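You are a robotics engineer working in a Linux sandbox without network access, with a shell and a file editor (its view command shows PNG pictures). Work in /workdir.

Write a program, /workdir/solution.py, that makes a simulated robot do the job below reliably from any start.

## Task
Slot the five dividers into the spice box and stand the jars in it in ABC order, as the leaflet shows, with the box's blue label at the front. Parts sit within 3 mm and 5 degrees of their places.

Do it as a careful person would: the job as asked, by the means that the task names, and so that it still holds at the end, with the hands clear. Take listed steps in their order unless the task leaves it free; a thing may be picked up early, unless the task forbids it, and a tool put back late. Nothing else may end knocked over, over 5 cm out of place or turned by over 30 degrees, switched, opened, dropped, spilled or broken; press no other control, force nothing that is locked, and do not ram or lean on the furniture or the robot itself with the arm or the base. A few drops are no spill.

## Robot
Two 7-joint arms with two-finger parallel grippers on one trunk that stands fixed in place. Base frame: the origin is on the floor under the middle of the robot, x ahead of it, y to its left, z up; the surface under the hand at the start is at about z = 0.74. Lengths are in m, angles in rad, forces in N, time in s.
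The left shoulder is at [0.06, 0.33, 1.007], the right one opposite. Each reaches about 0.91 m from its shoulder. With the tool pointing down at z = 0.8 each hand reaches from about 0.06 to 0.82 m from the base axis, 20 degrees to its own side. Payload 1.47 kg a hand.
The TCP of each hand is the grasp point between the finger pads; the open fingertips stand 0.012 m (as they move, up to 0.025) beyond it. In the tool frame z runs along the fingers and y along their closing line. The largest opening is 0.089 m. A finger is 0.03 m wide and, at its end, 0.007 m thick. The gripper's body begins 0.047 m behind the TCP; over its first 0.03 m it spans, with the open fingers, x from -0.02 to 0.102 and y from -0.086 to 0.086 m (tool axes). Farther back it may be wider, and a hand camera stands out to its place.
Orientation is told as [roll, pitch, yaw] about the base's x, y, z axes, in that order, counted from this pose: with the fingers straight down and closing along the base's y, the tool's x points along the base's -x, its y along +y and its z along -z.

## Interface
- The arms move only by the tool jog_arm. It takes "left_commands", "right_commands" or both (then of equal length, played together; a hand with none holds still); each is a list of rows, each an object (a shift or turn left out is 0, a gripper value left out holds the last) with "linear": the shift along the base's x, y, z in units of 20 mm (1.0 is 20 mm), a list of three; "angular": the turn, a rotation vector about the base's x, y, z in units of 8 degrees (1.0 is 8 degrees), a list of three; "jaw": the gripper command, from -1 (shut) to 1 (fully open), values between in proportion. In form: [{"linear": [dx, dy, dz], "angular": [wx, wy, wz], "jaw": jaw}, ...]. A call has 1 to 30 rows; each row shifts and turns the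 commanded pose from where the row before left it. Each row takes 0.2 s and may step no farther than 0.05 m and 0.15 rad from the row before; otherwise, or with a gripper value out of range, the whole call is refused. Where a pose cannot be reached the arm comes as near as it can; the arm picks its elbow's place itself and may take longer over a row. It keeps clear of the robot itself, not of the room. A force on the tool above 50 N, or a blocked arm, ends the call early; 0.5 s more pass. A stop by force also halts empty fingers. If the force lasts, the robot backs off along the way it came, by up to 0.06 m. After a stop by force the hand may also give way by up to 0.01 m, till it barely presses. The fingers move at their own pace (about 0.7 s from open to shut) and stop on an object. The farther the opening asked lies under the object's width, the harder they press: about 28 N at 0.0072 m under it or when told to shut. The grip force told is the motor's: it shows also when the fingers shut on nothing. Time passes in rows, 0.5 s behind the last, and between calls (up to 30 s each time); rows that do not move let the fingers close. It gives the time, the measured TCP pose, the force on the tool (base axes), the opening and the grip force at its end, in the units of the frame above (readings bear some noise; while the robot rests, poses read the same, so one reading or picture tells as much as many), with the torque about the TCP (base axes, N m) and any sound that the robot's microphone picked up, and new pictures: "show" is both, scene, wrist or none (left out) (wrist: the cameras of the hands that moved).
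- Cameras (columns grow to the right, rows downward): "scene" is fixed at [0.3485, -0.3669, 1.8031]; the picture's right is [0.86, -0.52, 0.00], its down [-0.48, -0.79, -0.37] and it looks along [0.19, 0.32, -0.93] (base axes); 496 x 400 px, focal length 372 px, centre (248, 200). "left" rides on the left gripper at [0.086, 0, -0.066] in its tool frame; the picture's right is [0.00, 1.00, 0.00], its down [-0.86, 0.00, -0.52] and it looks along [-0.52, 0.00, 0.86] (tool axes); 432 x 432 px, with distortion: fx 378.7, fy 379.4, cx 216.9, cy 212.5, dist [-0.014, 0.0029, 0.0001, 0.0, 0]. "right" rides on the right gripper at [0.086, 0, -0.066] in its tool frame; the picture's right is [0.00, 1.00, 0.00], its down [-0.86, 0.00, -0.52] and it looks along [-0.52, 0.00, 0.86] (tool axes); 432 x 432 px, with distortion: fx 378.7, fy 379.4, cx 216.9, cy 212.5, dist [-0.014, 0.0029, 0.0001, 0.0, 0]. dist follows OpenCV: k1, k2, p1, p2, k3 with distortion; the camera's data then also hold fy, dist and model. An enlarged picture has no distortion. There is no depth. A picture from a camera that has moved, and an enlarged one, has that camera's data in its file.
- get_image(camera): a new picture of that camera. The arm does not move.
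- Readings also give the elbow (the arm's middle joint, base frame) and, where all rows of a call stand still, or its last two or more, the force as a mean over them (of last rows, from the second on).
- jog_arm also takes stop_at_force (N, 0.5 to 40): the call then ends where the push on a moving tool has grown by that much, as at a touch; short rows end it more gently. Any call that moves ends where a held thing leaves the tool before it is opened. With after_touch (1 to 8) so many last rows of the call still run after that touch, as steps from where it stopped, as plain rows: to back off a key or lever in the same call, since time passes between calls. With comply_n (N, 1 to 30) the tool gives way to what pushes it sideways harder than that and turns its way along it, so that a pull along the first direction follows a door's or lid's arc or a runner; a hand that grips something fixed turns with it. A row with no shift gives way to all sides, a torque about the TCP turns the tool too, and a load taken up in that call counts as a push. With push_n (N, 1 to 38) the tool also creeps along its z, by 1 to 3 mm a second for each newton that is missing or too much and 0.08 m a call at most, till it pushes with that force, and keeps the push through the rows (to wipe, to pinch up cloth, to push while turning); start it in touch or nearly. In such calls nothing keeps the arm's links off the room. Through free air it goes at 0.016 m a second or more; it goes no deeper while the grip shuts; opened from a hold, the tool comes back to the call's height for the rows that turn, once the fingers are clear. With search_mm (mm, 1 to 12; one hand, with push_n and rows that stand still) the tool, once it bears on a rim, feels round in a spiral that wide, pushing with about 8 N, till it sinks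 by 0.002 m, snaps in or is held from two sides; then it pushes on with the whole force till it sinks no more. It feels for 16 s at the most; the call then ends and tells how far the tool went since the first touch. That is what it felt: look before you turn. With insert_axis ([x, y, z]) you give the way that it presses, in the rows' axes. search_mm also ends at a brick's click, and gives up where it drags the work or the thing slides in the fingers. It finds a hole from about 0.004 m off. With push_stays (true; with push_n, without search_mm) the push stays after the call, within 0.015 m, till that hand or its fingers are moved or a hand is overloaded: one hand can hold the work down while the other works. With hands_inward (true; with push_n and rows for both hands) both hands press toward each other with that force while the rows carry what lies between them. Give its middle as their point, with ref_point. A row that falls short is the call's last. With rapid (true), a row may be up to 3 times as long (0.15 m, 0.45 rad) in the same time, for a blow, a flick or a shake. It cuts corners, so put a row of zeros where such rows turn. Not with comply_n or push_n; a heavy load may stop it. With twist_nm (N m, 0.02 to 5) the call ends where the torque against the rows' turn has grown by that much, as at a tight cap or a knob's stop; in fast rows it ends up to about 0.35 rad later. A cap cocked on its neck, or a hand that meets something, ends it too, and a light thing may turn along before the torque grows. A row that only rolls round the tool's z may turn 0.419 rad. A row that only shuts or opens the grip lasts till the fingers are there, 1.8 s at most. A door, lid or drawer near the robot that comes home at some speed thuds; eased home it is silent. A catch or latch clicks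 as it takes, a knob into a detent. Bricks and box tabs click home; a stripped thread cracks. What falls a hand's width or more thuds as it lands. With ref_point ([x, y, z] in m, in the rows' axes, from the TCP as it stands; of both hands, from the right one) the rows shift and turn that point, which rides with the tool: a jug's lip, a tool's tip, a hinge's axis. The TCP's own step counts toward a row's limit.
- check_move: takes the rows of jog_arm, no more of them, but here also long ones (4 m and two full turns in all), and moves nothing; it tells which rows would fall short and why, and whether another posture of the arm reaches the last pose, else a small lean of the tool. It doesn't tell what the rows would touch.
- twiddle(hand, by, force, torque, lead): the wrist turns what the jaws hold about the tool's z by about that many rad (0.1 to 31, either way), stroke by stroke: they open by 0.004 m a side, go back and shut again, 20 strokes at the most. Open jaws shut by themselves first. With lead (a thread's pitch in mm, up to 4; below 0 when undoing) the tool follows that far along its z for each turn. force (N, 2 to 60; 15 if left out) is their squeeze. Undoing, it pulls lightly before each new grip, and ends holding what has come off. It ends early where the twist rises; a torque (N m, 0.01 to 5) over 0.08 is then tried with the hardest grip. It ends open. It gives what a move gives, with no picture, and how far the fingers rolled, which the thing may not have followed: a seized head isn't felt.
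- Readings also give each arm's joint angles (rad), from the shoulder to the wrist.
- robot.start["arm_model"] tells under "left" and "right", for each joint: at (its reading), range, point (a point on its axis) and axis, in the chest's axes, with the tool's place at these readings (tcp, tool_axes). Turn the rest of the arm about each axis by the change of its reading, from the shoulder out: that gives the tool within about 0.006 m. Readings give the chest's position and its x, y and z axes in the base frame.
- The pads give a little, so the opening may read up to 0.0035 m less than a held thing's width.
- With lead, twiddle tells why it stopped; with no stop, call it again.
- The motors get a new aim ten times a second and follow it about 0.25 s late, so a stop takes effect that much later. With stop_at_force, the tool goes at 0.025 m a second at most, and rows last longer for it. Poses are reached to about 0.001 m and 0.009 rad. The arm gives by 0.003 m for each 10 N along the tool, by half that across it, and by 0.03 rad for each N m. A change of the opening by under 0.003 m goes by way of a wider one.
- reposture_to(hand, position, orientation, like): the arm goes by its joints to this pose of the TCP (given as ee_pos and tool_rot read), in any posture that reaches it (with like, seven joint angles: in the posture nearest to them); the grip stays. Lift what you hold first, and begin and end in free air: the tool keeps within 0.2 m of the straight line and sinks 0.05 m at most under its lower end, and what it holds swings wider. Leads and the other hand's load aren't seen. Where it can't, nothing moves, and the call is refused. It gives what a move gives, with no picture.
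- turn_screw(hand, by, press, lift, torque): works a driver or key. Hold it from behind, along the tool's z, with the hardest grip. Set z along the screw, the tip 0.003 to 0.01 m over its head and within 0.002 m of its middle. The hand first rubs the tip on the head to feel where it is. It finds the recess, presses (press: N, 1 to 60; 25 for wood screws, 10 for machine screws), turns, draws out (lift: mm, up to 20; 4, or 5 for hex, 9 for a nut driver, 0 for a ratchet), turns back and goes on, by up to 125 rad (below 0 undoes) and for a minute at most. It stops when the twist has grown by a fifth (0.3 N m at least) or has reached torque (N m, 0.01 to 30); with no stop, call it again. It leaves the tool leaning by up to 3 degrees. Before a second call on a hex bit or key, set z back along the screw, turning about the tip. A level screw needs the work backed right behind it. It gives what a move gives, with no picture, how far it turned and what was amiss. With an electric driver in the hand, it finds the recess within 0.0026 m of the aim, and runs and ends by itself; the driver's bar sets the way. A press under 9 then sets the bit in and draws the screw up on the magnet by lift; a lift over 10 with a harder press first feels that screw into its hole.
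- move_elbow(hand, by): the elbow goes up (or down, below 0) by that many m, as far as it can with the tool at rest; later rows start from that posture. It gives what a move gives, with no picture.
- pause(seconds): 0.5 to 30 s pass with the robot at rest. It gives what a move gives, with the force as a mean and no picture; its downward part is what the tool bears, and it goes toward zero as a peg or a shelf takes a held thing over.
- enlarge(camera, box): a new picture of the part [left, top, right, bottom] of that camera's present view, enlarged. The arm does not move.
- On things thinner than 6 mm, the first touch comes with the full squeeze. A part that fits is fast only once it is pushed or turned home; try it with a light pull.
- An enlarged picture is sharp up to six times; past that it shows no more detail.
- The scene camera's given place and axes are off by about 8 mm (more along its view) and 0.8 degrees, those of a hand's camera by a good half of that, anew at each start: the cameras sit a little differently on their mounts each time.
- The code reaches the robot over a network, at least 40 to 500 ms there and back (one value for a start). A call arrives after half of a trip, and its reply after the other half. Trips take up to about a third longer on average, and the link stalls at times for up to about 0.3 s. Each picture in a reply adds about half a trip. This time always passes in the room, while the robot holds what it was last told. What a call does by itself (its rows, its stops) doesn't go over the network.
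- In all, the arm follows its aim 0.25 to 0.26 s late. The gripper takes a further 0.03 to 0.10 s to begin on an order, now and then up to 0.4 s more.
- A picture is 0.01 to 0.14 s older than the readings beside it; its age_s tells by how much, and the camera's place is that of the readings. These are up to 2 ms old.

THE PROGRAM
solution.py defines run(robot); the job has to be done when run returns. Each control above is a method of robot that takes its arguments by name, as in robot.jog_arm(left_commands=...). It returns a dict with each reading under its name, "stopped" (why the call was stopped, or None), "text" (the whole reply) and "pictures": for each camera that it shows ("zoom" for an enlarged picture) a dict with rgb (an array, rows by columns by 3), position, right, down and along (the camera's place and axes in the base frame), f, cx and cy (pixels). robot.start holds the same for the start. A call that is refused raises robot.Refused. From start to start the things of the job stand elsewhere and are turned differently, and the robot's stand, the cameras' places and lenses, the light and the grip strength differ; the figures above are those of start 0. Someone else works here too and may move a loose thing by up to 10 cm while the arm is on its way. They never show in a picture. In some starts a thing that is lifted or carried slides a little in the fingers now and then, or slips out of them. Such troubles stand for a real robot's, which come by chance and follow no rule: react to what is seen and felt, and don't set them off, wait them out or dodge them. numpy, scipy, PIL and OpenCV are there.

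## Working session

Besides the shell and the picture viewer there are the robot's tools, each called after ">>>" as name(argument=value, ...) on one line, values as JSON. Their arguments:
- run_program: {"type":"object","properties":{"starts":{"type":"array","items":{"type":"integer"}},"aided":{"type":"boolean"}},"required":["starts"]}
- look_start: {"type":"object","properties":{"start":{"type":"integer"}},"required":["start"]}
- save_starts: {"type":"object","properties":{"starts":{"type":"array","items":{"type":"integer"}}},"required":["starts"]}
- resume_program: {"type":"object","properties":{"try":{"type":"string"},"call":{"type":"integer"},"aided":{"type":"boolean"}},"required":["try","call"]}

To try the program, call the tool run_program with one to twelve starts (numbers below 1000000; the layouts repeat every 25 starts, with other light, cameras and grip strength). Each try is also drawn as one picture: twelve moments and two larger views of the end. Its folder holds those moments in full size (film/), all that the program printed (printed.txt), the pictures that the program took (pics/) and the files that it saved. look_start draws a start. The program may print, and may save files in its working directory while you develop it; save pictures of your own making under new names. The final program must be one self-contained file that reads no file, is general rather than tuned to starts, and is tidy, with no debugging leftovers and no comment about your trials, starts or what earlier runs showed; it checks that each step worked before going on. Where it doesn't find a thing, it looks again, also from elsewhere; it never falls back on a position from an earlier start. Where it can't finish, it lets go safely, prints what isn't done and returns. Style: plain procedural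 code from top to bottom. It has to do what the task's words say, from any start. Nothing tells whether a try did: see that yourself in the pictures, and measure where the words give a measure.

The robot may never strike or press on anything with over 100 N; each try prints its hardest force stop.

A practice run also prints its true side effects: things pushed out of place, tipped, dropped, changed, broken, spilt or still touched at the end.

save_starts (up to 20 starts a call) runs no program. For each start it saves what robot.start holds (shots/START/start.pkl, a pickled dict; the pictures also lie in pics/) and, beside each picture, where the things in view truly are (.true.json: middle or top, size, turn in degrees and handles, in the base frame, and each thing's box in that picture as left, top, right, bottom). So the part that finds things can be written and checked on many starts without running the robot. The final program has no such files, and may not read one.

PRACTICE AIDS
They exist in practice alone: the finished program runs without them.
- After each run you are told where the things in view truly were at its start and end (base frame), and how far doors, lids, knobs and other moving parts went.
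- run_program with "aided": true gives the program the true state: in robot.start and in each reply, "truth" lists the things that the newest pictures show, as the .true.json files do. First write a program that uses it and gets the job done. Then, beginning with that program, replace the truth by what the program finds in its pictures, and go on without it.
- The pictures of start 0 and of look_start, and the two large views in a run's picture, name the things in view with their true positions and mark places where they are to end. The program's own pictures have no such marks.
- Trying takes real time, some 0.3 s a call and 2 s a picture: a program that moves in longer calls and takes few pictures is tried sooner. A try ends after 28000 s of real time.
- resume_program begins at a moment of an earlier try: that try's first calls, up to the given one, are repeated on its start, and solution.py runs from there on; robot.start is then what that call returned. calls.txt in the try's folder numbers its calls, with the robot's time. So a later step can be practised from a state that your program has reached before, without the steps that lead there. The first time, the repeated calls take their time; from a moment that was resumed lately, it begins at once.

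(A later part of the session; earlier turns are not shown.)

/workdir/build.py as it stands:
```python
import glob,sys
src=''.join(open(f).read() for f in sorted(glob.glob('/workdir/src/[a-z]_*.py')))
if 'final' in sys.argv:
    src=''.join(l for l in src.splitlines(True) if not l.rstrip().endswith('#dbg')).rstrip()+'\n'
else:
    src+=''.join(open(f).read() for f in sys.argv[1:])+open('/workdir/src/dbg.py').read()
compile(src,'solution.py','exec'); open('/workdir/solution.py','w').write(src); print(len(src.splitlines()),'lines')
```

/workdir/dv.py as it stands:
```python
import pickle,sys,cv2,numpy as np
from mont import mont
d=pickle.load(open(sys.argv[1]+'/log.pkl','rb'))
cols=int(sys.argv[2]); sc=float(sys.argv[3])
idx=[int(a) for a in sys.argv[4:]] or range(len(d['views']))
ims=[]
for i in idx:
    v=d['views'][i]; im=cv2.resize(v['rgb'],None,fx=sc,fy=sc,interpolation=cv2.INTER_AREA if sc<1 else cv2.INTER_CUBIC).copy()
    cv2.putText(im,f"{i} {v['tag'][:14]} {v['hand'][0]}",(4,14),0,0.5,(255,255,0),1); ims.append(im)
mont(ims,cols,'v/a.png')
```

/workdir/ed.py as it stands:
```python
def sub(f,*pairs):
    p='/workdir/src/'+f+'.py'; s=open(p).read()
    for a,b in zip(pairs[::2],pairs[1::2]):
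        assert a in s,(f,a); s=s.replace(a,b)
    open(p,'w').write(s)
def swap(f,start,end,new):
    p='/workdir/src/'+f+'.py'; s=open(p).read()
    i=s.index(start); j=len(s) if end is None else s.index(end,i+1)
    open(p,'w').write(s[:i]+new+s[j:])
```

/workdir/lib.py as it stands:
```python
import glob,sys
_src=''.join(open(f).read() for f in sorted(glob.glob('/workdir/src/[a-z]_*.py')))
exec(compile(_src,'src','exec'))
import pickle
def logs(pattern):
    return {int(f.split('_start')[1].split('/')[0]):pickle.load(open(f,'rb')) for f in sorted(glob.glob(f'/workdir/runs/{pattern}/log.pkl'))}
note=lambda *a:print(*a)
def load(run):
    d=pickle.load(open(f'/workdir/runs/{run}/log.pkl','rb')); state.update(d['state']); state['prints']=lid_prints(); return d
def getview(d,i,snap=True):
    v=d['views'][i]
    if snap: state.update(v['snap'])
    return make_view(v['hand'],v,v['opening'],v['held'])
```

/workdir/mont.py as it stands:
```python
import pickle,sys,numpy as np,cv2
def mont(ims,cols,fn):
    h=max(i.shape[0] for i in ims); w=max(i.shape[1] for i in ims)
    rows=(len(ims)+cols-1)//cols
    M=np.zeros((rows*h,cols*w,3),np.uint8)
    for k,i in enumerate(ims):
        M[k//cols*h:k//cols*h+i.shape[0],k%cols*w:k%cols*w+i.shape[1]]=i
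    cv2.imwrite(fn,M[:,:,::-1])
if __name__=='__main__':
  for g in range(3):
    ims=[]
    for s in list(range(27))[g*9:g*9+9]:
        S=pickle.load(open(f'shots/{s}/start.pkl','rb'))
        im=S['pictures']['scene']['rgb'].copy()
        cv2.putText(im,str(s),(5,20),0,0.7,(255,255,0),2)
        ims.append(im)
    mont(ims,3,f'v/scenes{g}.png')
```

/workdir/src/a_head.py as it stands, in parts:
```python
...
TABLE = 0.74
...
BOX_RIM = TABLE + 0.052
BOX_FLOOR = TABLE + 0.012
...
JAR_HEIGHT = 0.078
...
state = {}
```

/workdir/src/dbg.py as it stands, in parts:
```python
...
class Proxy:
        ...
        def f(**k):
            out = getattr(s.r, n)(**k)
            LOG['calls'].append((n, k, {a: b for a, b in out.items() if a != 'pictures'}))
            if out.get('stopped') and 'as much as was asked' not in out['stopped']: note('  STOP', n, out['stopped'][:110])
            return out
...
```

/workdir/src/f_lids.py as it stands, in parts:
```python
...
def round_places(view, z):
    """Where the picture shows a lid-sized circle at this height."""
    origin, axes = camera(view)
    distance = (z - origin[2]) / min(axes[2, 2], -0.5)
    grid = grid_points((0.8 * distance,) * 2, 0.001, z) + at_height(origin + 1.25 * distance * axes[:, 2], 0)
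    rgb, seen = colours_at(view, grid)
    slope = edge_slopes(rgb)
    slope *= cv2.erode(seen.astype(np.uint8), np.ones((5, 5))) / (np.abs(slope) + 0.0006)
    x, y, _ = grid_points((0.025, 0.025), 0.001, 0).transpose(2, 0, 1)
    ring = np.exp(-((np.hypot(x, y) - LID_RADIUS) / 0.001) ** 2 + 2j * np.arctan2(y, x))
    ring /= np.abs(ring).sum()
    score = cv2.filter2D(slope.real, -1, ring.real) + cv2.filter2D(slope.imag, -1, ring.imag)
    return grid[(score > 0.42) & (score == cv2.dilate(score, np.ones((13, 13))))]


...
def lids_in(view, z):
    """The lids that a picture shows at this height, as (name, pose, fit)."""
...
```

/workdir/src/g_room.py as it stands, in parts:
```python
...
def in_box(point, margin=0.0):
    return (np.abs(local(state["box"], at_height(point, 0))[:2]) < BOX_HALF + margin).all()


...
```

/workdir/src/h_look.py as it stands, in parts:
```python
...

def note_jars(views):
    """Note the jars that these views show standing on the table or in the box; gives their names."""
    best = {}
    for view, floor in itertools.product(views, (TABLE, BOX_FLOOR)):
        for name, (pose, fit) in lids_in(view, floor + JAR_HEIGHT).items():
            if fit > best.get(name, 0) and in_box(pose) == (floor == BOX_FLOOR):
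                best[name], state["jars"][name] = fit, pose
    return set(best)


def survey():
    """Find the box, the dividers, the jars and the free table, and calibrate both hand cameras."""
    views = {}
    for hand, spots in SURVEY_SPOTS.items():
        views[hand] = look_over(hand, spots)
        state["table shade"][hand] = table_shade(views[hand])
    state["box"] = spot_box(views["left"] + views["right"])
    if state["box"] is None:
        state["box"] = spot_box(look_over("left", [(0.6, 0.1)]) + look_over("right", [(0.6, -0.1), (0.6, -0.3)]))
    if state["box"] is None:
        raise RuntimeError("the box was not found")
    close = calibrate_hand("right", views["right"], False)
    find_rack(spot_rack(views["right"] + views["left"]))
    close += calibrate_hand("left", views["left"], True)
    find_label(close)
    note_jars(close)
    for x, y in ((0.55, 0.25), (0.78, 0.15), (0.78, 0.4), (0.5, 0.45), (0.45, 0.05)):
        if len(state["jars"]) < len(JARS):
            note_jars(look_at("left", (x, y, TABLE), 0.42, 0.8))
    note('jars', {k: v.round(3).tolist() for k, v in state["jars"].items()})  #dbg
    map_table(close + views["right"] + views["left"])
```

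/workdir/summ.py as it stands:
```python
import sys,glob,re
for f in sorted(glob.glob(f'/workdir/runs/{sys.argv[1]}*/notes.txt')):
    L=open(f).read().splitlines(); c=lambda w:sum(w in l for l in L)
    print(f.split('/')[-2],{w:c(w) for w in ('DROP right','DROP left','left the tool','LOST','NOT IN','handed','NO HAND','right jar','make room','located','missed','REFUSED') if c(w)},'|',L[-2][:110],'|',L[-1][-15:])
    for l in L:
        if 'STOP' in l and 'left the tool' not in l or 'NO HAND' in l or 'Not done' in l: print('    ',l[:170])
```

>>> run_program(starts=[404,405,406,407,408,409], aided=true)

```text
start 404: the program ran to its end; ended at 1207 s after 612 calls; force stops 0; side effects: none; picture: runs/028_start404/film.png
truly, at the start (base frame, m): spice box middle [0.692, -0.115, 0.766], turned -96.0 degrees; long divider middle [0.641, -0.4, 0.766], turned -85.0 degrees; long divider middle [0.561, -0.407, 0.766], turned -85.0 degrees; short divider middle [0.521, -0.41, 0.766], turned -85.0 degrees; short divider middle [0.601, -0.404, 0.766], turned -85.0 degrees; short divider middle [0.681, -0.397, 0.766], turned -85.0 degrees; anise jar middle [0.744, 0.231, 0.779], turned -92.0 degrees; basil jar middle [0.876, 0.16, 0.779], turned -126.0 degrees; chilli jar middle [0.582, 0.269, 0.779], turned -96.0 degrees; dill jar middle [0.731, 0.07, 0.779], turned -105.0 degrees; fennel jar middle [0.83, 0.341, 0.779], turned -56.0 degrees; ginger jar middle [0.623, 0.067, 0.779], turned -97.0 degrees; mace jar middle [0.721, 0.342, 0.779], turned -58.0 degrees; nutmeg jar middle [0.664, 0.222, 0.779], turned -99.0 degrees; pepper jar middle [0.876, -0.04, 0.779], turned 173.0 degrees; salt jar middle [0.735, 0.146, 0.779], turned -133.0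 degrees
truly, at the end (base frame, m): spice box middle [0.457, -0.079, 0.766], turned -90.0 degrees; long divider middle [0.428, -0.079, 0.772], turned 90.0 degrees; long divider middle [0.486, -0.079, 0.772], turned 90.0 degrees; short divider middle [0.457, -0.021, 0.772], turned 0.0 degrees; short divider middle [0.457, -0.079, 0.772], turned -1.0 degrees; short divider middle [0.456, -0.137, 0.772], turned -1.0 degrees; anise jar middle [0.515, 0.007, 0.791], turned -88.0 degrees; basil jar middle [0.517, -0.051, 0.791], turned -93.0 degrees; chilli jar middle [0.514, -0.107, 0.791], turned -91.0 degrees; dill jar middle [0.514, -0.167, 0.791], turned -90.0 degrees; fennel jar middle [0.458, 0.007, 0.791], turned -88.0 degrees; ginger jar middle [0.457, -0.05, 0.791], turned -91.0 degrees; mace jar middle [0.457, -0.11, 0.791], turned -89.0 degrees; nutmeg jar middle [0.457, -0.167, 0.791], turned -90.0 degrees; pepper jar middle [0.4, 0.008, 0.791], turned -90.0 degrees; salt jar middle [0.4, -0.049, 0.791], turned -91.0 degrees

start 405: the program ran to its end; ended at 1279 s after 570 calls; force stops 0; side effects: none; picture: runs/028_start405/film.png
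truly, at the start (base frame, m): spice box middle [0.622, -0.063, 0.766], turned -85.0 degrees; long divider middle [0.599, -0.349, 0.766], turned -68.0 degrees; long divider middle [0.525, -0.379, 0.766], turned -68.0 degrees; short divider middle [0.488, -0.394, 0.766], turned -68.0 degrees; short divider middle [0.562, -0.364, 0.766], turned -68.0 degrees; short divider middle [0.636, -0.334, 0.766], turned -68.0 degrees; anise jar middle [0.685, 0.282, 0.779], turned -91.0 degrees; basil jar middle [0.761, 0.21, 0.779], turned -92.0 degrees; chilli jar middle [0.553, 0.409, 0.779], turned -179.0 degrees; dill jar middle [0.69, 0.12, 0.779], turned -108.0 degrees; fennel jar middle [0.872, 0.356, 0.779], turned -44.0 degrees; ginger jar middle [0.537, 0.124, 0.779], turned -90.0 degrees; mace jar middle [0.708, 0.405, 0.779], turned -64.0 degrees; nutmeg jar middle [0.606, 0.306, 0.779], turned -93.0 degrees; pepper jar middle [0.763, 0.126, 0.779], turned 66.0 degrees; salt jar middle [0.68, 0.213, 0.779], turned -135.0 degrees
truly, at the end (base frame, m): spice box middle [0.502, -0.032, 0.766], turned -91.0 degrees; long divider middle [0.473, -0.032, 0.772], turned 89.0 degrees; long divider middle [0.531, -0.032, 0.772], turned 89.0 degrees; short divider middle [0.503, 0.026, 0.772], turned 0.0 degrees; short divider middle [0.502, -0.032, 0.772], turned 0.0 degrees; short divider middle [0.502, -0.09, 0.772], turned -1.0 degrees; anise jar middle [0.562, 0.054, 0.791], turned -90.0 degrees; basil jar middle [0.561, -0.004, 0.791], turned -91.0 degrees; chilli jar middle [0.56, -0.061, 0.791], turned -90.0 degrees; dill jar middle [0.559, -0.12, 0.791], turned -91.0 degrees; fennel jar middle [0.503, 0.055, 0.791], turned -90.0 degrees; ginger jar middle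 [0.503, -0.003, 0.791], turned -91.0 degrees; mace jar middle [0.501, -0.062, 0.791], turned -89.0 degrees; nutmeg jar middle [0.502, -0.12, 0.791], turned -91.0 degrees; pepper jar middle [0.444, 0.054, 0.791], turned -91.0 degrees; salt jar middle [0.444, -0.002, 0.791], turned -91.0 degrees

start 406: the program ran to its end; ended at 2524 s after 1087 calls; force stops 0; side effects: none; picture: runs/028_start406/film.png
truly, at the start (base frame, m): spice box middle [0.61, -0.138, 0.766], turned -95.0 degrees; long divider middle [0.647, -0.431, 0.766], turned -64.0 degrees; long divider middle [0.575, -0.467, 0.766], turned -64.0 degrees; short divider middle [0.539, -0.484, 0.766], turned -64.0 degrees; short divider middle [0.611, -0.449, 0.766], turned -64.0 degrees; short divider middle [0.683, -0.414, 0.766], turned -64.0 degrees; anise jar middle [0.64, 0.227, 0.779], turned -88.0 degrees; basil jar middle [0.732, 0.166, 0.779], turned -77.0 degrees; chilli jar middle [0.437, 0.272, 0.779], turned -138.0 degrees; dill jar middle [0.641, 0.055, 0.779], turned -111.0 degrees; fennel jar middle [0.802, 0.239, 0.779], turned -55.0 degrees; ginger jar middle [0.463, -0.03, 0.779], turned -7.0 degrees; mace jar middle [0.728, 0.334, 0.779], turned -36.0 degrees; nutmeg jar middle [0.473, 0.162, 0.779], turned -136.0 degrees; pepper jar middle [0.718, 0.079, 0.779], turned -116.0 degrees; salt jar middle [0.632, 0.157, 0.779], turned -130.0 degrees
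truly, at the end (base frame, m): spice box middle [0.425, -0.111, 0.766], turned -90.0 degrees; long divider middle [0.397, -0.111, 0.772], turned 90.0 degrees; long divider middle [0.455, -0.111, 0.772], turned 90.0 degrees; short divider middle [0.426, -0.053, 0.772], turned 0.0 degrees; short divider middle [0.426, -0.111, 0.772], turned 0.0 degrees; short divider middle [0.426, -0.169, 0.772], turned 0.0 degrees; anise jar middle [0.484, -0.023, 0.791], turned -89.0 degrees; basil jar middle [0.484, -0.081, 0.791], turned -91.0 degrees; chilli jar middle [0.484, -0.14, 0.791], turned -90.0 degrees; dill jar middle [0.483, -0.198, 0.791], turned -90.0 degrees; fennel jar middle [0.427, -0.024, 0.791], turned -90.0 degrees; ginger jar middle [0.426, -0.082, 0.791], turned -90.0 degrees; mace jar middle [0.424, -0.14, 0.791], turned -90.0 degrees; nutmeg jar middle [0.425, -0.198, 0.791], turned -90.0 degrees; pepper jar middle [0.368, -0.024, 0.791], turned -90.0 degrees; salt jar middle [0.369, -0.082, 0.791], turned -90.0 degrees

start 407: the program ran to its end; ended at 1834 s after 773 calls; force stops 0; side effects: none; picture: runs/028_start407/film.png
truly, at the start (base frame, m): spice box middle [0.593, -0.011, 0.766], turned -80.0 degrees; long divider middle [0.583, -0.275, 0.766], turned -59.0 degrees; long divider middle [0.514, -0.316, 0.766], turned -59.0 degrees; short divider middle [0.48, -0.337, 0.766], turned -59.0 degrees; short divider middle [0.549, -0.296, 0.766], turned -59.0 degrees; short divider middle [0.617, -0.255, 0.766], turned -59.0 degrees; anise jar middle [0.639, 0.334, 0.779], turned -97.0 degrees; basil jar middle [0.812, 0.185, 0.779], turned -71.0 degrees; chilli jar middle [0.476, 0.412, 0.779], turned -113.0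 degrees; dill jar middle [0.634, 0.173, 0.779], turned -103.0 degrees; fennel jar middle [0.804, 0.345, 0.779], turned 99.0 degrees; ginger jar middle [0.556, 0.186, 0.779], turned -100.0 degrees; mace jar middle [0.645, 0.44, 0.779], turned 41.0 degrees; nutmeg jar middle [0.473, 0.289, 0.779], turned -90.0 degrees; pepper jar middle [0.724, 0.168, 0.779], turned -88.0 degrees; salt jar middle [0.628, 0.258, 0.779], turned -118.0 degrees
truly, at the end (base frame, m): spice box middle [0.529, -0.007, 0.766], turned -91.0 degrees; long divider middle [0.501, -0.006, 0.772], turned 89.0 degrees; long divider middle [0.558, -0.007, 0.772], turned 89.0 degrees; short divider middle [0.53, 0.051, 0.772], turned 0.0 degrees; short divider middle [0.53, -0.007, 0.772], turned -1.0 degrees; short divider middle [0.529, -0.065, 0.772], turned -1.0 degrees; anise jar middle [0.588, 0.079, 0.791], turned -90.0 degrees; basil jar middle [0.586, 0.022, 0.791], turned -90.0 degrees; chilli jar middle [0.587, -0.036, 0.791], turned -90.0 degrees; dill jar middle [0.586, -0.094, 0.791], turned -90.0 degrees; fennel jar middle [0.53, 0.08, 0.791], turned -91.0 degrees; ginger jar middle [0.529, 0.022, 0.791], turned -90.0 degrees; mace jar middle [0.529, -0.035, 0.791], turned -89.0 degrees; nutmeg jar middle [0.529, -0.094, 0.791], turned -91.0 degrees; pepper jar middle [0.471, 0.081, 0.791], turned -91.0 degrees; salt jar middle [0.471, 0.022, 0.791], turned -91.0 degrees

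start 408: the program ran to its end; ended at 1246 s after 603 calls; force stops 0; side effects: none; picture: runs/028_start408/film.png
truly, at the start (base frame, m): spice box middle [0.694, 0.02, 0.766], turned -93.0 degrees; long divider middle [0.611, -0.249, 0.766], turned -52.0 degrees; long divider middle [0.548, -0.298, 0.766], turned -52.0 degrees; short divider middle [0.516, -0.322, 0.766], turned -52.0 degrees; short divider middle [0.58, -0.274, 0.766], turned -52.0 degrees; short divider middle [0.643, -0.225, 0.766], turned -52.0 degrees; anise jar middle [0.679, 0.368, 0.779], turned -91.0 degrees; basil jar middle [0.755, 0.298, 0.779], turned -92.0 degrees; chilli jar middle [0.552, 0.434, 0.779], turned 166.0 degrees; dill jar middle [0.673, 0.209, 0.779], turned -118.0 degrees; fennel jar middle [0.79, 0.498, 0.779], turned -73.0 degrees; ginger jar middle [0.514, 0.129, 0.779], turned 175.0 degrees; mace jar middle [0.679, 0.465, 0.779], turned -59.0 degrees; nutmeg jar middle [0.531, 0.367, 0.779], turned -97.0 degrees; pepper jar middle [0.785, 0.236, 0.779], turned -96.0 degrees; salt jar middle [0.563, 0.208, 0.779], turned -122.0 degrees
truly, at the end (base frame, m): spice box middle [0.529, 0.007, 0.766], turned -90.0 degrees; long divider middle [0.5, 0.007, 0.772], turned 91.0 degrees; long divider middle [0.558, 0.008, 0.772], turned -89.0 degrees; short divider middle [0.529, 0.066, 0.772], turned 0.0 degrees; short divider middle [0.529, 0.008, 0.772], turned 1.0 degrees; short divider middle [0.53, -0.051, 0.772], turned 0.0 degrees; anise jar middle [0.586, 0.096, 0.791], turned -90.0 degrees; basil jar middle [0.587, 0.037, 0.791], turned -90.0 degrees; chilli jar middle [0.589, -0.022, 0.791], turned -90.0 degrees; dill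 jar middle [0.588, -0.079, 0.791], turned -89.0 degrees; fennel jar middle [0.527, 0.094, 0.791], turned -89.0 degrees; ginger jar middle [0.529, 0.037, 0.791], turned -89.0 degrees; mace jar middle [0.53, -0.023, 0.791], turned -89.0 degrees; nutmeg jar middle [0.529, -0.081, 0.791], turned -90.0 degrees; pepper jar middle [0.469, 0.095, 0.791], turned -90.0 degrees; salt jar middle [0.472, 0.036, 0.791], turned -91.0 degrees

start 409: the program ran to its end; ended at 1921 s after 839 calls; force stops 0; side effects: none; picture: runs/028_start409/film.png
truly, at the start (base frame, m): spice box middle [0.628, -0.165, 0.766], turned -78.0 degrees; long divider middle [0.672, -0.469, 0.766], turned -113.0 degrees; long divider middle [0.598, -0.437, 0.766], turned -113.0 degrees; short divider middle [0.561, -0.421, 0.766], turned -113.0 degrees; short divider middle [0.635, -0.453, 0.766], turned -113.0 degrees; short divider middle [0.708, -0.484, 0.766], turned -113.0 degrees; anise jar middle [0.68, 0.191, 0.779], turned -84.0 degrees; basil jar middle [0.775, 0.118, 0.779], turned -92.0 degrees; chilli jar middle [0.521, 0.216, 0.779], turned -133.0 degrees; dill jar middle [0.687, 0.027, 0.779], turned -15.0 degrees; fennel jar middle [0.852, 0.22, 0.779], turned -76.0 degrees; ginger jar middle [0.517, 0.029, 0.779], turned -78.0 degrees; mace jar middle [0.677, 0.295, 0.779], turned -91.0 degrees; nutmeg jar middle [0.525, 0.109, 0.779], turned -109.0 degrees; pepper jar middle [0.777, 0.044, 0.779], turned -97.0 degrees; salt jar middle [0.69, 0.105, 0.779], turned -108.0 degrees
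truly, at the end (base frame, m): spice box middle [0.412, -0.127, 0.766], turned -90.0 degrees; long divider middle [0.383, -0.127, 0.772], turned -90.0 degrees; long divider middle [0.441, -0.127, 0.772], turned -90.0 degrees; short divider middle [0.412, -0.068, 0.772], turned 180.0 degrees; short divider middle [0.413, -0.126, 0.772], turned 0.0 degrees; short divider middle [0.412, -0.185, 0.772], turned 180.0 degrees; anise jar middle [0.472, -0.041, 0.791], turned -91.0 degrees; basil jar middle [0.471, -0.097, 0.791], turned -91.0 degrees; chilli jar middle [0.47, -0.155, 0.791], turned -90.0 degrees; dill jar middle [0.471, -0.214, 0.791], turned -90.0 degrees; fennel jar middle [0.412, -0.04, 0.791], turned -90.0 degrees; ginger jar middle [0.414, -0.098, 0.791], turned -90.0 degrees; mace jar middle [0.412, -0.155, 0.791], turned -90.0 degrees; nutmeg jar middle [0.413, -0.213, 0.791], turned -90.0 degrees; pepper jar middle [0.355, -0.039, 0.791], turned -90.0 degrees; salt jar middle [0.355, -0.098, 0.791], turned -90.0 degrees
```

```bash
cd /workdir && python summ.py 028; grep -h -E "final" runs/028_*/notes.txt | cut -c1-100
```

```text
028_start404 {'DROP right': 2, 'DROP left': 3, 'left the tool': 2, 'LOST': 7, 'located': 2} | [1202 c611 v130] final [] 2.0 | ] real time 767
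028_start405 {'DROP right': 2, 'DROP left': 4, 'LOST': 6, 'right jar': 3, 'make room': 1, 'located': 7} | [1274 c569 v136] final [] 1.8 | ] real time 827
028_start406 {'DROP right': 2, 'DROP left': 9, 'left the tool': 1, 'LOST': 12, 'right jar': 8, 'make room': 2, 'located': 46} | [2519 c1086 v300] final [] 1.6 |  real time 1784
028_start407 {'DROP right': 3, 'DROP left': 4, 'left the tool': 3, 'LOST': 7, 'NOT IN': 5, 'handed': 1, 'NO HAND': 1, 'right jar': 5, 'located': 13} | [1829 c772 v189] final [] 1.0 |  real time 1153
     [544 c207 v58] NO HANDOVER
028_start408 {'DROP right': 3, 'DROP left': 5, 'LOST': 5, 'NOT IN': 3, 'handed': 2, 'located': 5} | [1241 c602 v136] final [] 2.1 | ] real time 827
028_start409 {'DROP right': 3, 'DROP left': 9, 'LOST': 11, 'NOT IN': 1, 'handed': 1, 'right jar': 10, 'located': 14} | [1916 c838 v198] final [] 1.9 |  real time 1225
[1202 c611 v130] final [] 2.0
[1274 c569 v136] final [] 1.8
[2519 c1086 v300] final [] 1.6
[1829 c772 v189] final [] 1.0
[1241 c602 v136] final [] 2.1
[1916 c838 v198] final [] 1.9
```

```bash
cd /workdir && grep -E "^\[(4[0-9][0-9]|5[0-9][0-9]|6[0-9][0-9]) " runs/028_start407/notes.txt | grep -v -E "settle|straighten|lowered|\] box " | cut -c1-170 | head -40; echo; grep -E "TRUE|located|right jar|make room|DROP|LOST|put down|hover .* jar" runs/028_start406/notes.txt | sed -e 's/array//g' | awk '/TRUE/{t=$0; sub(/.*TRUE/,"T",t); next} /located/{sub(/\(\(.*/,""); print $0, t; next} {print}' | cut -c1-150
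```

```text
[403 c149 v42] pressed [-0.6 -1. ]
[411 c153 v44] divider 0 [ 0.4802 -0.3377 -1.0324] [-0.2 -0.3  0.5]
[411 c153 v44] move divider right 0 0.0 2  
[421 c157 v45]   hover short divider 0.42 0.1
[426 c159 v45] gripped 0.0049 [-0.6  0.2  0.1] [-0.3, 0.6, -1.1] [0.01, 0.01, 0.05]
[433 c163 v46] DROP right 0.0049 [ 0.504 -0.144  0.88 ] 0.0001
[433 c163 v46] NOT IN 0.0001 [ 0.5042 -0.1441  0.8805]
[433 c163 v46] put down [ 24.3 193.1  90.6] 0.0001
[453 c173 v50]   TRUE [0.482, -0.184, 0.754] 86 -28.0 err [ 0.3 -0.7  0.5]
[453 c173 v50] located short divider [ 0.5  -0.14  0.  ] 0.82 (array([ 0.482, -0.185,  0.754]), array([0.12, 0.99, 0.07]))
[453 c173 v50] move divider right 10 0.0 1 rest 
[464 c175 v51]   hover short divider 0.47 0.7
[474 c181 v51] gripped 0.04 [ 0.3 -0.   9.5] [-0.2, 0.1, 0.6] [0.0, -0.02, 0.02]
[478 c183 v52] NOT IN 0.04 [ 0.4841 -0.1844  0.8645]
[491 c187 v52] put down [0.5 0.2 9.3] 0.04
[513 c197 v56]   TRUE [0.337, -0.163, 0.742] 90 120.0 err [-0.1 -0.5  1. ]
[513 c197 v56] located short divider [ 0.34 -0.16  0.  ] 0.95 (array([ 0.337, -0.163,  0.743]), array([-0.  ,  1.  ,  0.02]))
[513 c197 v56] move divider left 49 -0.06 1  handover
[530 c200 v57]   hover short divider 0.53 0.1
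[538 c204 v57] gripped 0.04 [0.1 0.  3.3] [-0.2, -0.2, -0.4] [-0.02, -0.02, 0.03]
[541 c207 v58]   STOP jog_arm stopped in row 10 (left hand): the held thing left the tool; the commanded pose is now the measured one
[544 c207 v58] NO HANDOVER
[544 c207 v58] NOT IN 0.0 [ 0.3775 -0.1872  0.9406]
[544 c207 v58] put down [ 11.   28.6 175.8] 0.0
[569 c218 v62]   TRUE [0.325, -0.167, 0.742] 90 116.0 err [-0.1 -0.3  1. ]
[569 c218 v62] located short divider [ 0.38 -0.19  0.  ] 0.9 (array([ 0.325, -0.167,  0.743]), array([ 0., -1.,  0.]))
[569 c218 v62] move divider left 49 -0.06 1  handover
[585 c221 v63]   hover short divider 0.53 0.3
[595 c226 v63] gripped 0.0399 [-0.4  0.8  3.8] [0.6, 0.1, -0.1] [-0.06, 0.0, 0.0]
[619 c237 v65] handed 0.0052 [0.4, 0.0, -0.1] 0.0399 [0.6, -0.4, -1.3]
[672 c255 v67] pressed [-1.  -0.7]
[679 c259 v69] divider 2 [ 0.5457 -0.2987 -1.0298] [-3.4 -2.3  3.1]
[679 c259 v69] move divider right 0 0.0 2  
[683 c261 v70]   hover short divider 0.39 -1.2
[689 c264 v70] gripped 0.005 [-0.4 -0.6 -0.5] [0.0, 0.5, 0.3] [0.02, -0.04, 0.02]
[692 c267 v71] DROP right 0.005 [ 0.546 -0.298  0.854] 0.0
[692 c267 v71] LOST short divider 0.0 [0.00002843 0.00116588 0.0639    ]

[317 c135 v34] DROP right 0.005 [ 0.539 -0.482  0.822] 0.0
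[317 c135 v34] LOST short divider 0.0 [0.00066879 0.00182926 0.0316    ]
[336 c145 v38] located short divider [ 0.54 -0.48  0.  ] 0.75  T [0.538, -0.483, 0.766] 0 -64.0 err [-0.5  0.6 -0.6]
[355 c154 v40] DROP right 0.0049 [ 0.537 -0.483  0.812] 0.0001
[355 c154 v40] LOST short divider 0.0001 [-0.00065971 -0.00060845  0.02259   ]
[374 c164 v44] located short divider [ 0.54 -0.48  0.  ] 0.76  T [0.538, -0.483, 0.766] 0 -64.0 err [-0.1 -0.2 -0.4]
[607 c278 v65] DROP left 0.0425 [ 0.546 -0.018  0.916] 0.0003
[607 c278 v65] LOST in carry basil 0.0003 [ 0.5456 -0.0182  0.9162]
[625 c288 v69] located basil jar [ 0.55 -0.02  0.  ] 0.69  T [0.533, 0.041, 0.762] 90 -120.0 err [ 0.6  0.8 -0.5]
[625 c288 v69] make room ginger left [ 0.56   0.2   -0.115]
[718 c325 v81] located basil jar [0.52 0.05 0.  ] 0.81  T [0.533, 0.041, 0.762] 90 -120.0 err [ 0.3  0.5 -0.5]
[718 c325 v81] right jar basil left 19 [ -8. -13.] False
[732 c327 v82]   hover basil jar 0.44 0.0
[755 c337 v83] put down [ 1.  -0.   0.5] 0.0428
[777 c347 v87] located basil jar [0.53 0.3  0.  ] 0.85  T [0.54, 0.321, 0.762] 90 150.0 err [ 0.1  0.1 -0.5]
[777 c347 v87] right jar basil left 6 [-19. -33.] True
[791 c349 v88]   hover basil jar 0.36 0.0
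[816 c360 v89] put down [-1.3 -1.7 -0.1] 0.043
[902 c407 v98] DROP left 0.0423 [ 0.533 -0.124  0.915] 0.0002
[902 c407 v98] LOST in carry dill 0.0002 [ 0.5328 -0.1243  0.9153]
[932 c421 v100] DROP left 0.0423 [ 0.571 -0.064  0.899] 0.0
[932 c421 v100] LOST dill 0.0 [-0.00001172  0.00099685  0.0841    ]
[955 c435 v103] DROP left 0.0428 [ 0.541 -0.11   0.913] 0.0001
[955 c435 v103] LOST in carry dill 0.0001 [ 0.541  -0.1105  0.913 ]
[1006 c465 v109] DROP left 0.0429 [0.69  0.24  0.911] 0.0002
[1006 c465 v109] LOST in carry fennel 0.0002 [0.6896 0.2398 0.911 ]
[1020 c475 v113] located fennel jar [0.69 0.24 0.  ] 0.84  T [0.829, 0.253, 0.762] 90 -78.0 err [-0.8 -0.1  0.7]
[1036 c481 v116] located fennel jar [0.83 0.25 0.76] 0.87  T [0.829, 0.253, 0.762] 90 -78.0 err [-1.1 -0.3 -0.2]
[1036 c481 v116] right jar fennel left 20 [19.  4.] False
[1048 c483 v117]   hover fennel jar 0.37 0.0
[1069 c492 v118] put down [0.6 0.2 0.7] 0.0427
[1094 c504 v122] located fennel jar [0.57 0.36 0.  ] 0.86  T [0.579, 0.339, 0.762] 90 -150.0 err [-0.1  0.1 -0. ]
[1094 c504 v122] right jar fennel left 7 [-19.  32.] True
[1111 c507 v123]   hover fennel jar 0.38 0.0
[1134 c517 v124] put down [-0.7  1.1 -0.6] 0.0426
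[1158 c529 v126] DROP left 0.0423 [0.533 0.237 0.914] 0.0
[1158 c529 v126] LOST in carry fennel 0.0 [0.5329 0.2374 0.9137]
[1318 c623 v145] DROP left 0.043 [ 0.452 -0.004  0.912] 0.0
[1318 c623 v145] LOST in carry nutmeg 0.0 [ 0.4518 -0.0036  0.9115]
[1336 c633 v149] located nutmeg jar [ 0.45 -0.    0.  ] 0.58  T [0.458, 0.068, 0.857] 0 -164.0 err [ 0.4 -0.   0.9]
[1336 c633 v149] right jar nutmeg left 1 [0. 1.] True
[1348 c635 v150]   hover nutmeg jar 0.43 0.0
[1367 c644 v151] put down [-1.2 -0.1  1.2] 0.0426
[1538 c737 v168] DROP left 0.0425 [ 0.371 -0.188  0.914] 0.0
[1538 c737 v168] LOST in carry turmeric 0.0 [ 0.3712 -0.1884  0.9137]
[1551 c742 v169] make room mace right [ 0.58  -0.04  -1.577]
[1570 c752 v174] located mace jar [ 0.42 -0.14  0.  ] 0.44  T [0.424, -0.14, 0.791] 0 -90.0 err [ 1.9 11.4 72.3]
[1594 c760 v177] located mace jar [ 0.38 -0.2   0.  ] 0.49  T [0.424, -0.14, 0.791] 0 -90.0 err [-0.2 14.4 78.1]
[1616 c767 v180] located mace jar [0.38 0.   0.  ] 0.38  T [0.424, -0.14, 0.791] 0 -90.0 err [ 1.4 15.9 78.1]
[1643 c774 v183] located mace jar [ 0.43 -0.12  0.87] 0.45  T [0.424, -0.14, 0.791] 0 -90.0 err [ 0.1 16.4 79.2]
[1664 c780 v186] located mace jar [ 0.58 -0.2   0.  ] 0.28  T [0.424, -0.14, 0.791] 0 -90.0 err [-1.7 -0.2 34.1]
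[1687 c787 v189] located mace jar [0.58 0.   0.  ] 0.23  T [0.424, -0.14, 0.791] 0 -90.0 err [83.5 22.1 40.1]
[1712 c794 v192] located mace jar [ 0.38 -0.4   0.  ] 0.29  T [0.424, -0.14, 0.791] 0 -90.0 err [ 55.6 -83.3  45.6]
[1733 c800 v195] located mace jar [ 0.58 -0.4   0.  ] 0.17  T [0.424, -0.14, 0.791] 0 -90.0 err [ 232.5 -352.3   -0.4]
[1754 c807 v198] located mace jar [0.38 0.2  0.  ] 0.21  T [0.424, -0.14, 0.791] 0 -90.0 err [-56.  150.7  37.3]
[1781 c816 v201] located mace jar [ 0.78 -0.2   0.  ] 0.27  T [0.424, -0.14, 0.791] 0 -90.0 err [446.9 -98.5  19.5]
[1803 c823 v204] located mace jar [0.58 0.2  0.  ] 0.27  T [0.424, -0.14, 0.791] 0 -90.0 err [ 88.7 167.7  40.7]
[1818 c829 v207] located mace jar [0.78 0.   0.  ] 0.29  T [0.424, -0.14, 0.791] 0 -90.0 err [475.2 188.3  91.2]
[1832 c835 v210] located mace jar [0.9  0.05 0.88] 0.26  T [0.424, -0.14, 0.791] 0 -90.0 err [470.3 212.5  98.4]
[1852 c842 v213] located mace jar [ 0.78 -0.4   0.  ] 0.27  T [0.424, -0.14, 0.791] 0 -90.0 err [ 441.6 -146.7   56.3]
[1871 c848 v216] located mace jar [ 0.38 -0.6   0.  ] 0.18  T [0.424, -0.14, 0.791] 0 -90.0 err [ 130.1 -373.3  -21. ]
[1891 c854 v219] located mace jar [ 0.58 -0.6   0.  ] 0.18  T [0.424, -0.14, 0.791] 0 -90.0 err [ 249.5 -346.2   -6.7]
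[1909 c861 v222] located mace jar [0.78 0.2  0.  ] 0.15  T [0.424, -0.14, 0.791] 0 -90.0 err [474.9 201.5  88.8]
[1909 c861 v222] right jar mace right 1 [ 0. -0.] True
[1925 c864 v223]   hover mace jar 0.43 -0.8
[1934 c870 v224] LOST mace jar 0.0 [0.00074074 0.00066212 0.06784436]
[1952 c880 v228] located mace jar [ 0.42 -0.13  0.  ] 0.41  T [0.424, -0.14, 0.791] 0 -90.0 err [-0.8 15.1 79.3]
[1975 c888 v231] located mace jar [ 0.38 -0.2   0.  ] 0.48  T [0.424, -0.14, 0.791] 0 -90.0 err [ 0.5 17.2 76.9]
[1998 c895 v234] located mace jar [0.38 0.   0.  ] 0.38  T [0.424, -0.14, 0.791] 0 -90.0 err [ 0.6  8.  62.9]
[2024 c902 v237] located mace jar [ 0.42 -0.13  0.85] 0.44  T [0.424, -0.14, 0.791] 0 -90.0 err [ 0.9 15.4 78.3]
[2044 c908 v240] located mace jar [ 0.58 -0.2   0.  ] 0.27  T [0.424, -0.14, 0.791] 0 -90.0 err [15.3 -4.7 61.9]
[2067 c915 v243] located mace jar [0.58 0.   0.  ] 0.23  T [0.424, -0.14, 0.791] 0 -90.0 err [ 87.4 -31.2  39.6]
[2091 c922 v246] located mace jar [ 0.38 -0.4   0.  ] 0.29  T [0.424, -0.14, 0.791] 0 -90.0 err [ 56.3 -88.8  43.6]
[2112 c928 v249] located mace jar [ 0.48 -0.23  0.83] 0.4  T [0.424, -0.14, 0.791] 0 -90.0 err [ 0.2 16.8 79.7]
[2135 c936 v252] located mace jar [ 0.58 -0.4   0.  ] 0.18  T [0.424, -0.14, 0.791] 0 -90.0 err [ 204.  -222.7   -1.4]
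[2156 c943 v255] located mace jar [0.38 0.2  0.  ] 0.23  T [0.424, -0.14, 0.791] 0 -90.0 err [-57.  148.3  35.6]
[2176 c949 v258] located mace jar [0.58 0.2  0.  ] 0.26  T [0.424, -0.14, 0.791] 0 -90.0 err [ 87.8 167.2  40.2]
[2196 c956 v261] located mace jar [ 0.78 -0.2   0.  ] 0.3  T [0.424, -0.14, 0.791] 0 -90.0 err [ 448.3 -128.1   32.4]
[2210 c962 v264] located mace jar [ 0.87 -0.27  0.82] 0.21  T [0.424, -0.14, 0.791] 0 -90.0 err [ 455.  -133.9   -8.9]
[2230 c969 v267] located mace jar [0.78 0.   0.  ] 0.3  T [0.424, -0.14, 0.791] 0 -90.0 err [475.3 187.3  91.8]
[2244 c975 v270] located mace jar [0.9  0.05 0.88] 0.29  T [0.424, -0.14, 0.791] 0 -90.0 err [470.4 208.1  98.2]
[2264 c982 v273] located mace jar [ 0.78 -0.4   0.  ] 0.25  T [0.424, -0.14, 0.791] 0 -90.0 err [ 443.6 -131.5    1.3]
[2283 c988 v276] located mace jar [ 0.38 -0.6   0.  ] 0.16  T [0.424, -0.14, 0.791] 0 -90.0 err [ 128.8 -373.3  -16.7]
[2302 c995 v279] located mace jar [0.78 0.2  0.  ] 0.15  T [0.424, -0.14, 0.791] 0 -90.0 err [475.5 202.1  88.6]
[2325 c1002 v282] located mace jar [ 0.58 -0.6   0.  ] 0.19  T [0.424, -0.14, 0.791] 0 -90.0 err [ 246.5 -345.6   -3.9]
[2325 c1002 v282] right jar mace right 1 [ 1. -2.] True
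[2338 c1004 v283]   hover mace jar 0.45 -0.8
[2358 c1014 v284] put down [ 0.5 -0.9 -1.2] 0.0423
[2387 c1029 v287] DROP left 0.0424 [ 0.396 -0.191  0.916] 0.0
[2387 c1029 v287] LOST in carry turmeric 0.0 [ 0.3957 -0.1908  0.9156]
[2411 c1040 v291] located turmeric jar [ 0.4  -0.19  0.  ] 0.83  T [0.424, -0.14, 0.791] 0 -90.0 err [ 246.5 -345.6   -3.9]
[2411 c1040 v291] right jar turmeric left 4 [28. 16.] True
[2430 c1044 v292]   hover turmeric jar 0.4 -0.8
[2451 c1053 v293] put down [0.5 0.3 1. ] 0.0428
```

```bash
cd /workdir && grep -E "^\[15[3-7][0-9] " runs/028_start406/notes.txt | grep -v settle | cut -c1-200; python dv.py runs/028_start406 3 0.8 168 169 170; cat > t25.py <<'E'
from lib import *
np.set_printoptions(suppress=True,linewidth=200)
d=load('028_start406'); v=getview(d,168)
print([(t['name'],t['centre'],t['tilt']) for t in d['views'][168]['truth'] if t['centre'][2]>0.8])
for fl in (TABLE,BOX_FLOOR,BOX_RIM,0.83): print(fl,{k:(p.round(3),round(f,2)) for k,(p,f) in lids_in(v,fl+JAR_HEIGHT).items() if k in('turmeric','mace')})
E
python t25.py
```

```text
[1538 c737 v168] DROP left 0.0425 [ 0.371 -0.188  0.914] 0.0
[1538 c737 v168] LOST in carry turmeric 0.0 [ 0.3712 -0.1884  0.9137]
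[1551 c742 v169] aside turmeric None
[1551 c742 v169] make room mace right [ 0.58  -0.04  -1.577]
[1554 c744 v170] take mace right [ 0.425 -0.139 -1.577] 45.0 0.0 {'chilli': 0.88, 'ginger': 0.9} False
[1570 c752 v174]   TRUE [0.424, -0.14, 0.791] 0 -90.0 err [ 1.9 11.4 72.3]
[1570 c752 v174] located mace jar [ 0.42 -0.14  0.  ] 0.44 (array([ 0.426, -0.129,  0.863]), array([ 1.  , -0.06,  0.02]))
[1570 c752 v174]   straighten right [-0.894, -0.586, 1.065, 2.059, 0.363, 1.288, 0.846]
[]
0.74 {}
0.752 {'turmeric': (array([ 0.441, -0.113,  1.877]), np.float64(0.62))}
0.792 {}
0.83 {'turmeric': (array([ 0.421, -0.125, -1.25 ]), np.float64(0.9))}
```

View /workdir/v/a.png

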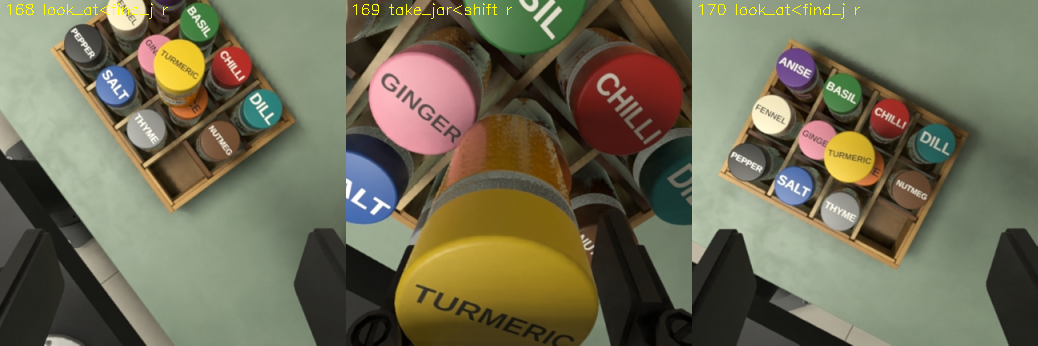

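```bash
cd /workdir && cp src/h_look.py /tmp/h_look_old.py && PYTHONPATH=/workdir python - <<'E'
from ed import *
swap('h_look','def note_jars(','def survey(','''def note_jars(views):
    """Note the jars that these views show standing on the table or the box's floor; gives their names.

    A lid that is read best at a greater height belongs to a jar that stands on the dividers or on other jars.
    """
    best = {}
    for view, floor in itertools.product(views, (TABLE, BOX_FLOOR, BOX_RIM, BOX_FLOOR / 2 + TABLE / 2 + JAR_HEIGHT)):
        for name, (pose, fit) in lids_in(view, floor + JAR_HEIGHT).items():
            perched = floor > BOX_FLOOR
            if fit > best.get(name, [0.0])[0] and (perched or in_box(pose) == (floor == BOX_FLOOR)):
                best[name] = fit, pose, perched
    found = {name: pose for name, (_, pose, perched) in best.items() if not perched}
    state["jars"].update(found)
    return set(found)


''')
E
cat > t26.py <<'E'
from lib import *
import lib,time,glob
from multiprocessing import Pool
cv2.setNumThreads(1)
def old(views):
    best = {}
    for view, floor in itertools.product(views, (TABLE, BOX_FLOOR)):
        for name, (pose, fit) in lids_in(view, floor + JAR_HEIGHT).items():
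            if fit > best.get(name, 0) and in_box(pose) == (floor == BOX_FLOOR): best[name]=fit
    return best
def one(f):
    d=load(f[5:]); out=[]; n=0; T=0
    for i,v in enumerate(d['views']):
        if v['tag'].split('<')[0] in('set_jar_down',) or v['tag'] in ('look_at<find_jar','look_at<survey','look_at<calibrate_hand') or i==len(d['views'])-1:
            w=getview(d,i)
            if i<16: state['mount']=d['state']['mount']; state['table shade']=d['state']['table shade']; state['box']=d['views'][16]['snap']['box'] if False else d['views'][13]['snap']['box']
            a=old([w]); t=time.time(); b=note_jars([w]); T+=time.time()-t; n+=1
            if set(a)!=b: out.append((i,v['tag'],{k:round(float(a[k]),2) for k in set(a)-b}))
    return f,n,round(T/n,2),out
if __name__=='__main__':
    for r in Pool(2).map(one,sorted(glob.glob('runs/028_*')+glob.glob('runs/027_*'))): print(r)
E
timeout 570 python t26.py
```

```text
multiprocessing.pool.RemoteTraceback: 
"""
Traceback (most recent call last):
  File "/workdir/t26.py", line 17, in one
    a=old([w]); t=time.time(); b=note_jars([w]); T+=time.time()-t; n+=1
  File "/workdir/t26.py", line 8, in old
    for name, (pose, fit) in lids_in(view, floor + JAR_HEIGHT).items():
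                             ~~~~~~~^^^^^^^^^^^^^^^^^^^^^^^^^^
  File "src", line 655, in lids_in
  File "src", line 606, in round_places
  File "src", line 400, in colours_at
  File "src", line 387, in sample
ValueError: cannot reshape array of size 0 into shape (0,2)
"""

The above exception was the direct cause of the following exception:

Traceback (most recent call last):
  File "/workdir/t26.py", line 21, in <module>
    for r in Pool(2).map(one,sorted(glob.glob('runs/028_*')+glob.glob('runs/027_*'))): print(r)
             ~~~~~~~~~~~^^^^^^^^^^^^^^^^^^^^^^^^^^^^^^^^^^^^^^^^^^^^^^^^^^^^^^^^^^^^^
ValueError: cannot reshape array of size 0 into shape (0,2)
```

```bash
cd /workdir && PYTHONPATH=/workdir python - <<'E'
from ed import *
sub('f_lids','distance = (z - origin[2]) / min(axes[2, 2], -0.5)','distance = max((z - origin[2]) / min(axes[2, 2], -0.5), 0.05)')
E
timeout 570 python t26.py
```

```text
('runs/027_start402', 32, 2.03, [])
('runs/027_start403', 29, 1.83, [])
('runs/028_start404', 32, 1.06, [])
('runs/028_start405', 30, 1.25, [])
('runs/028_start406', 45, 1.97, [(168, 'look_at<find_jar', {'turmeric': 0.62})])
('runs/028_start407', 36, 1.24, [])
('runs/028_start408', 29, 1.09, [])
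('runs/028_start409', 44, 0.58, [])
```

```bash
cd /workdir && python build.py final && awk 'length>120{print FILENAME":"FNR": "$0}' src/[a-z]_*.py | grep -v '#dbg' ; python - <<'E'
import ast,re
s=open('/workdir/solution.py').read(); t=ast.parse(s)
names=[n.name for n in t.body if isinstance(n,ast.FunctionDef)]+[x.id for n in t.body if isinstance(n,ast.Assign) for x in n.targets if isinstance(x,ast.Name)]+[a.asname or a.name for n in t.body if isinstance(n,(ast.Import,ast.ImportFrom)) for a in n.names]
print('unused',[n for n in names if len(re.findall(r'\b'+n+r'\b',s))<2])
import builtins
for f in t.body:
    if isinstance(f,ast.FunctionDef):
        st={n.id for n in ast.walk(f) if isinstance(n,ast.Name) and isinstance(n.ctx,ast.Store)}|{a.arg for n in ast.walk(f) if isinstance(n,ast.arguments) for a in n.args+[x for x in (n.vararg,n.kwarg) if x]}|{n.name for n in ast.walk(f) if isinstance(n,(ast.FunctionDef,ast.ExceptHandler))}
        ld={n.id for n in ast.walk(f) if isinstance(n,ast.Name) and isinstance(n.ctx,ast.Load)}
        u=st-ld-{'_',f.name,None}
        if u: print(f.name,'unused',u)
        m=ld-st-set(names)-set(dir(builtins))
        if m: print(f.name,'undefined',m)
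        sh=(st-{f.name})&set(names)
        if sh: print(f.name,'shadows',sh)
E
grep -n "held" solution.py | head -20
```

```text
1772 lines
src/a_head.py:55: SPICES = {"anise": (0.3, -0.4, -0.8), "basil": (-0.06, -0.62, -0.8), "chilli": (1.05, -0.22, -0.8), "dill": (-0.09, -0.53, -0.65),
src/a_head.py:56:           "fennel": (0.14, -0.45, -0.45), "ginger": (0.29, -0.42, -0.1), "mace": (0.6, -0.75, -0.45), "nutmeg": (0.48, -0.38, -0.9),
src/a_head.py:57:           "pepper": (0.17, -0.03, -1.15), "salt": (0.11, 0.07, 0.15), "thyme": (0.06, -0.45, -0.75), "turmeric": (0.45, -1.15, -0.2)}
src/a_head.py:82: SURVEY_SPOTS = {"left": [(0.52, 0.33), (0.78, 0.33), (0.78, 0.05)], "right": [(0.52, -0.05), (0.78, -0.2), (0.58, -0.38)]}
src/g_spot.py:12:         grips.append({"point": np.array(point) - depth * fingers, "axes": np.stack([np.cross(closing, fingers), closing, fingers], 1),
src/g_spot.py:13:                       "up": up, "width": width, "opening": max(width + 0.012, 0.022), "plunge": plunge, "along": point[0]})
src/g_spot.py:34:     return {"name": kind + " divider", "round": False, "half": half, "edges": np.array(edges), "sure": 0.68, "grips": grips,
src/g_spot.py:41:     edges = [(t * x + side * JAR_RADIUS * z, x, y, y) for t in np.r_[-0.033:0.016:0.008, 0.026, 0.034] for side in (1, -1)]
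src/g_spot.py:67:             corners = place((x, y, yaw), [(a * half_x, b * half_y, top) for a, b in ((1, 1), (1, -1), (-1, -1), (-1, 1))])
src/h_pick.py:33:     failures = sum(np.linalg.norm(tool[0] - point) < 0.01 and np.allclose(tool[1], axes, atol=0.2) for point, axes in state["failed"])
src/h_pick.py:50:     spots = spots[np.min([np.abs(np.linalg.norm(spots[:, :2] - point[:2], axis=1) - 0.5) for point in SHOULDER.values()], 0) < 0.14]
src/h_pick.py:71:         rests = (rest for rest in resting_poses(model, grip["up"], pose[0], prisms) if effort(hand, rest, grip, prisms) is not None)
src/h_pick.py:114:             if not (move(hand, [shifted(tool, 0.01 * UP)], 0.05, stop_at_force=3.0) or settle(hand, shifted(tool, 0.01 * UP), 0.001, 2)):
src/h_pick.py:134:     spots, best = [at_height(near, 0.0)] + sorted(grid, key=lambda spot: np.linalg.norm(spot[:2] - near[:2]))[:14], (0.0, None)
src/i_jars.py:62:         options = [(jar_ease(hand, pose, grasp, prisms), hand, grasp) for hand in SHOULDER for grasp in jar_grasps(tilt)]
src/i_jars.py:181:     distances = {name: np.linalg.norm(pose[:2] - spot[:2]) + 0.05 * in_box(pose) for name, pose in state["jars"].items()}
src/j_box.py:36:     return on_map(state["surface"], rim).all() and distance.min() > min(0.012, distance[0] - 0.002) and distance[-1] > 0.025
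src/j_box.py:63:                 options.append((len(jars_in_way(way)) + 3 * np.linalg.norm(goal[:2] - start[:2]) + 0.002 * len(way), way))
src/k_div.py:52:     there = not (travel(giver, held, TURNING_HEIGHT, 0.15) or settle(giver, held, 0.001, 3)) and holds(giver, grip["width"])
src/k_div.py:141:     rests = (rest for rest in resting_poses(model, grip["up"], pose[0], prisms) if effort(hand, rest, grip, prisms) is not None)
unused ['run']
settle unused {'attempt'}
spot_rack unused {'score'}
350:def make_view(hand, picture, opening, held=None):
351:    """A picture with its camera's data and a mask of the pixels that the fingers and a held block leave clear."""
360:    for low, high in list(hand_blocks(opening)[:10]) + ([] if held is None else [held]):
944:def look(hand, held=None):
945:    """A new view of this hand's camera; held is a block of the tool frame that hides a part of it."""
947:    view = make_view(hand, picture, reading(hand, "gripper_width"), held)
1215:    """Lower the held part till it touches, at the first of these poses that the arm gets to, and let go of it."""
1393:    """Carry the held jar over a pose and lower it till it touches; gives whether it stands on the floor there."""
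1404:    """Stand the held jar at a pose, or else back where it came from; gives whether it is seen standing after."""
1633:    """Pass the held divider to the other hand; gives whether that holds it."""
1634:    taker, held, tool = other(giver), on_part(meeting, grip), on_part(meeting, new_grip)
1635:    there = not (travel(giver, held, TURNING_HEIGHT, 0.15) or settle(giver, held, 0.001, 3)) and holds(giver, grip["width"])
1641:                move(giver, [backed(held, 0.08)], 0.08)
1651:    """Bear down lightly with the held divider while it goes to and fro along itself and a little across."""
1661:    """Bring the held divider over the box, feel for its grooves and work it down; gives whether it went in."""
```

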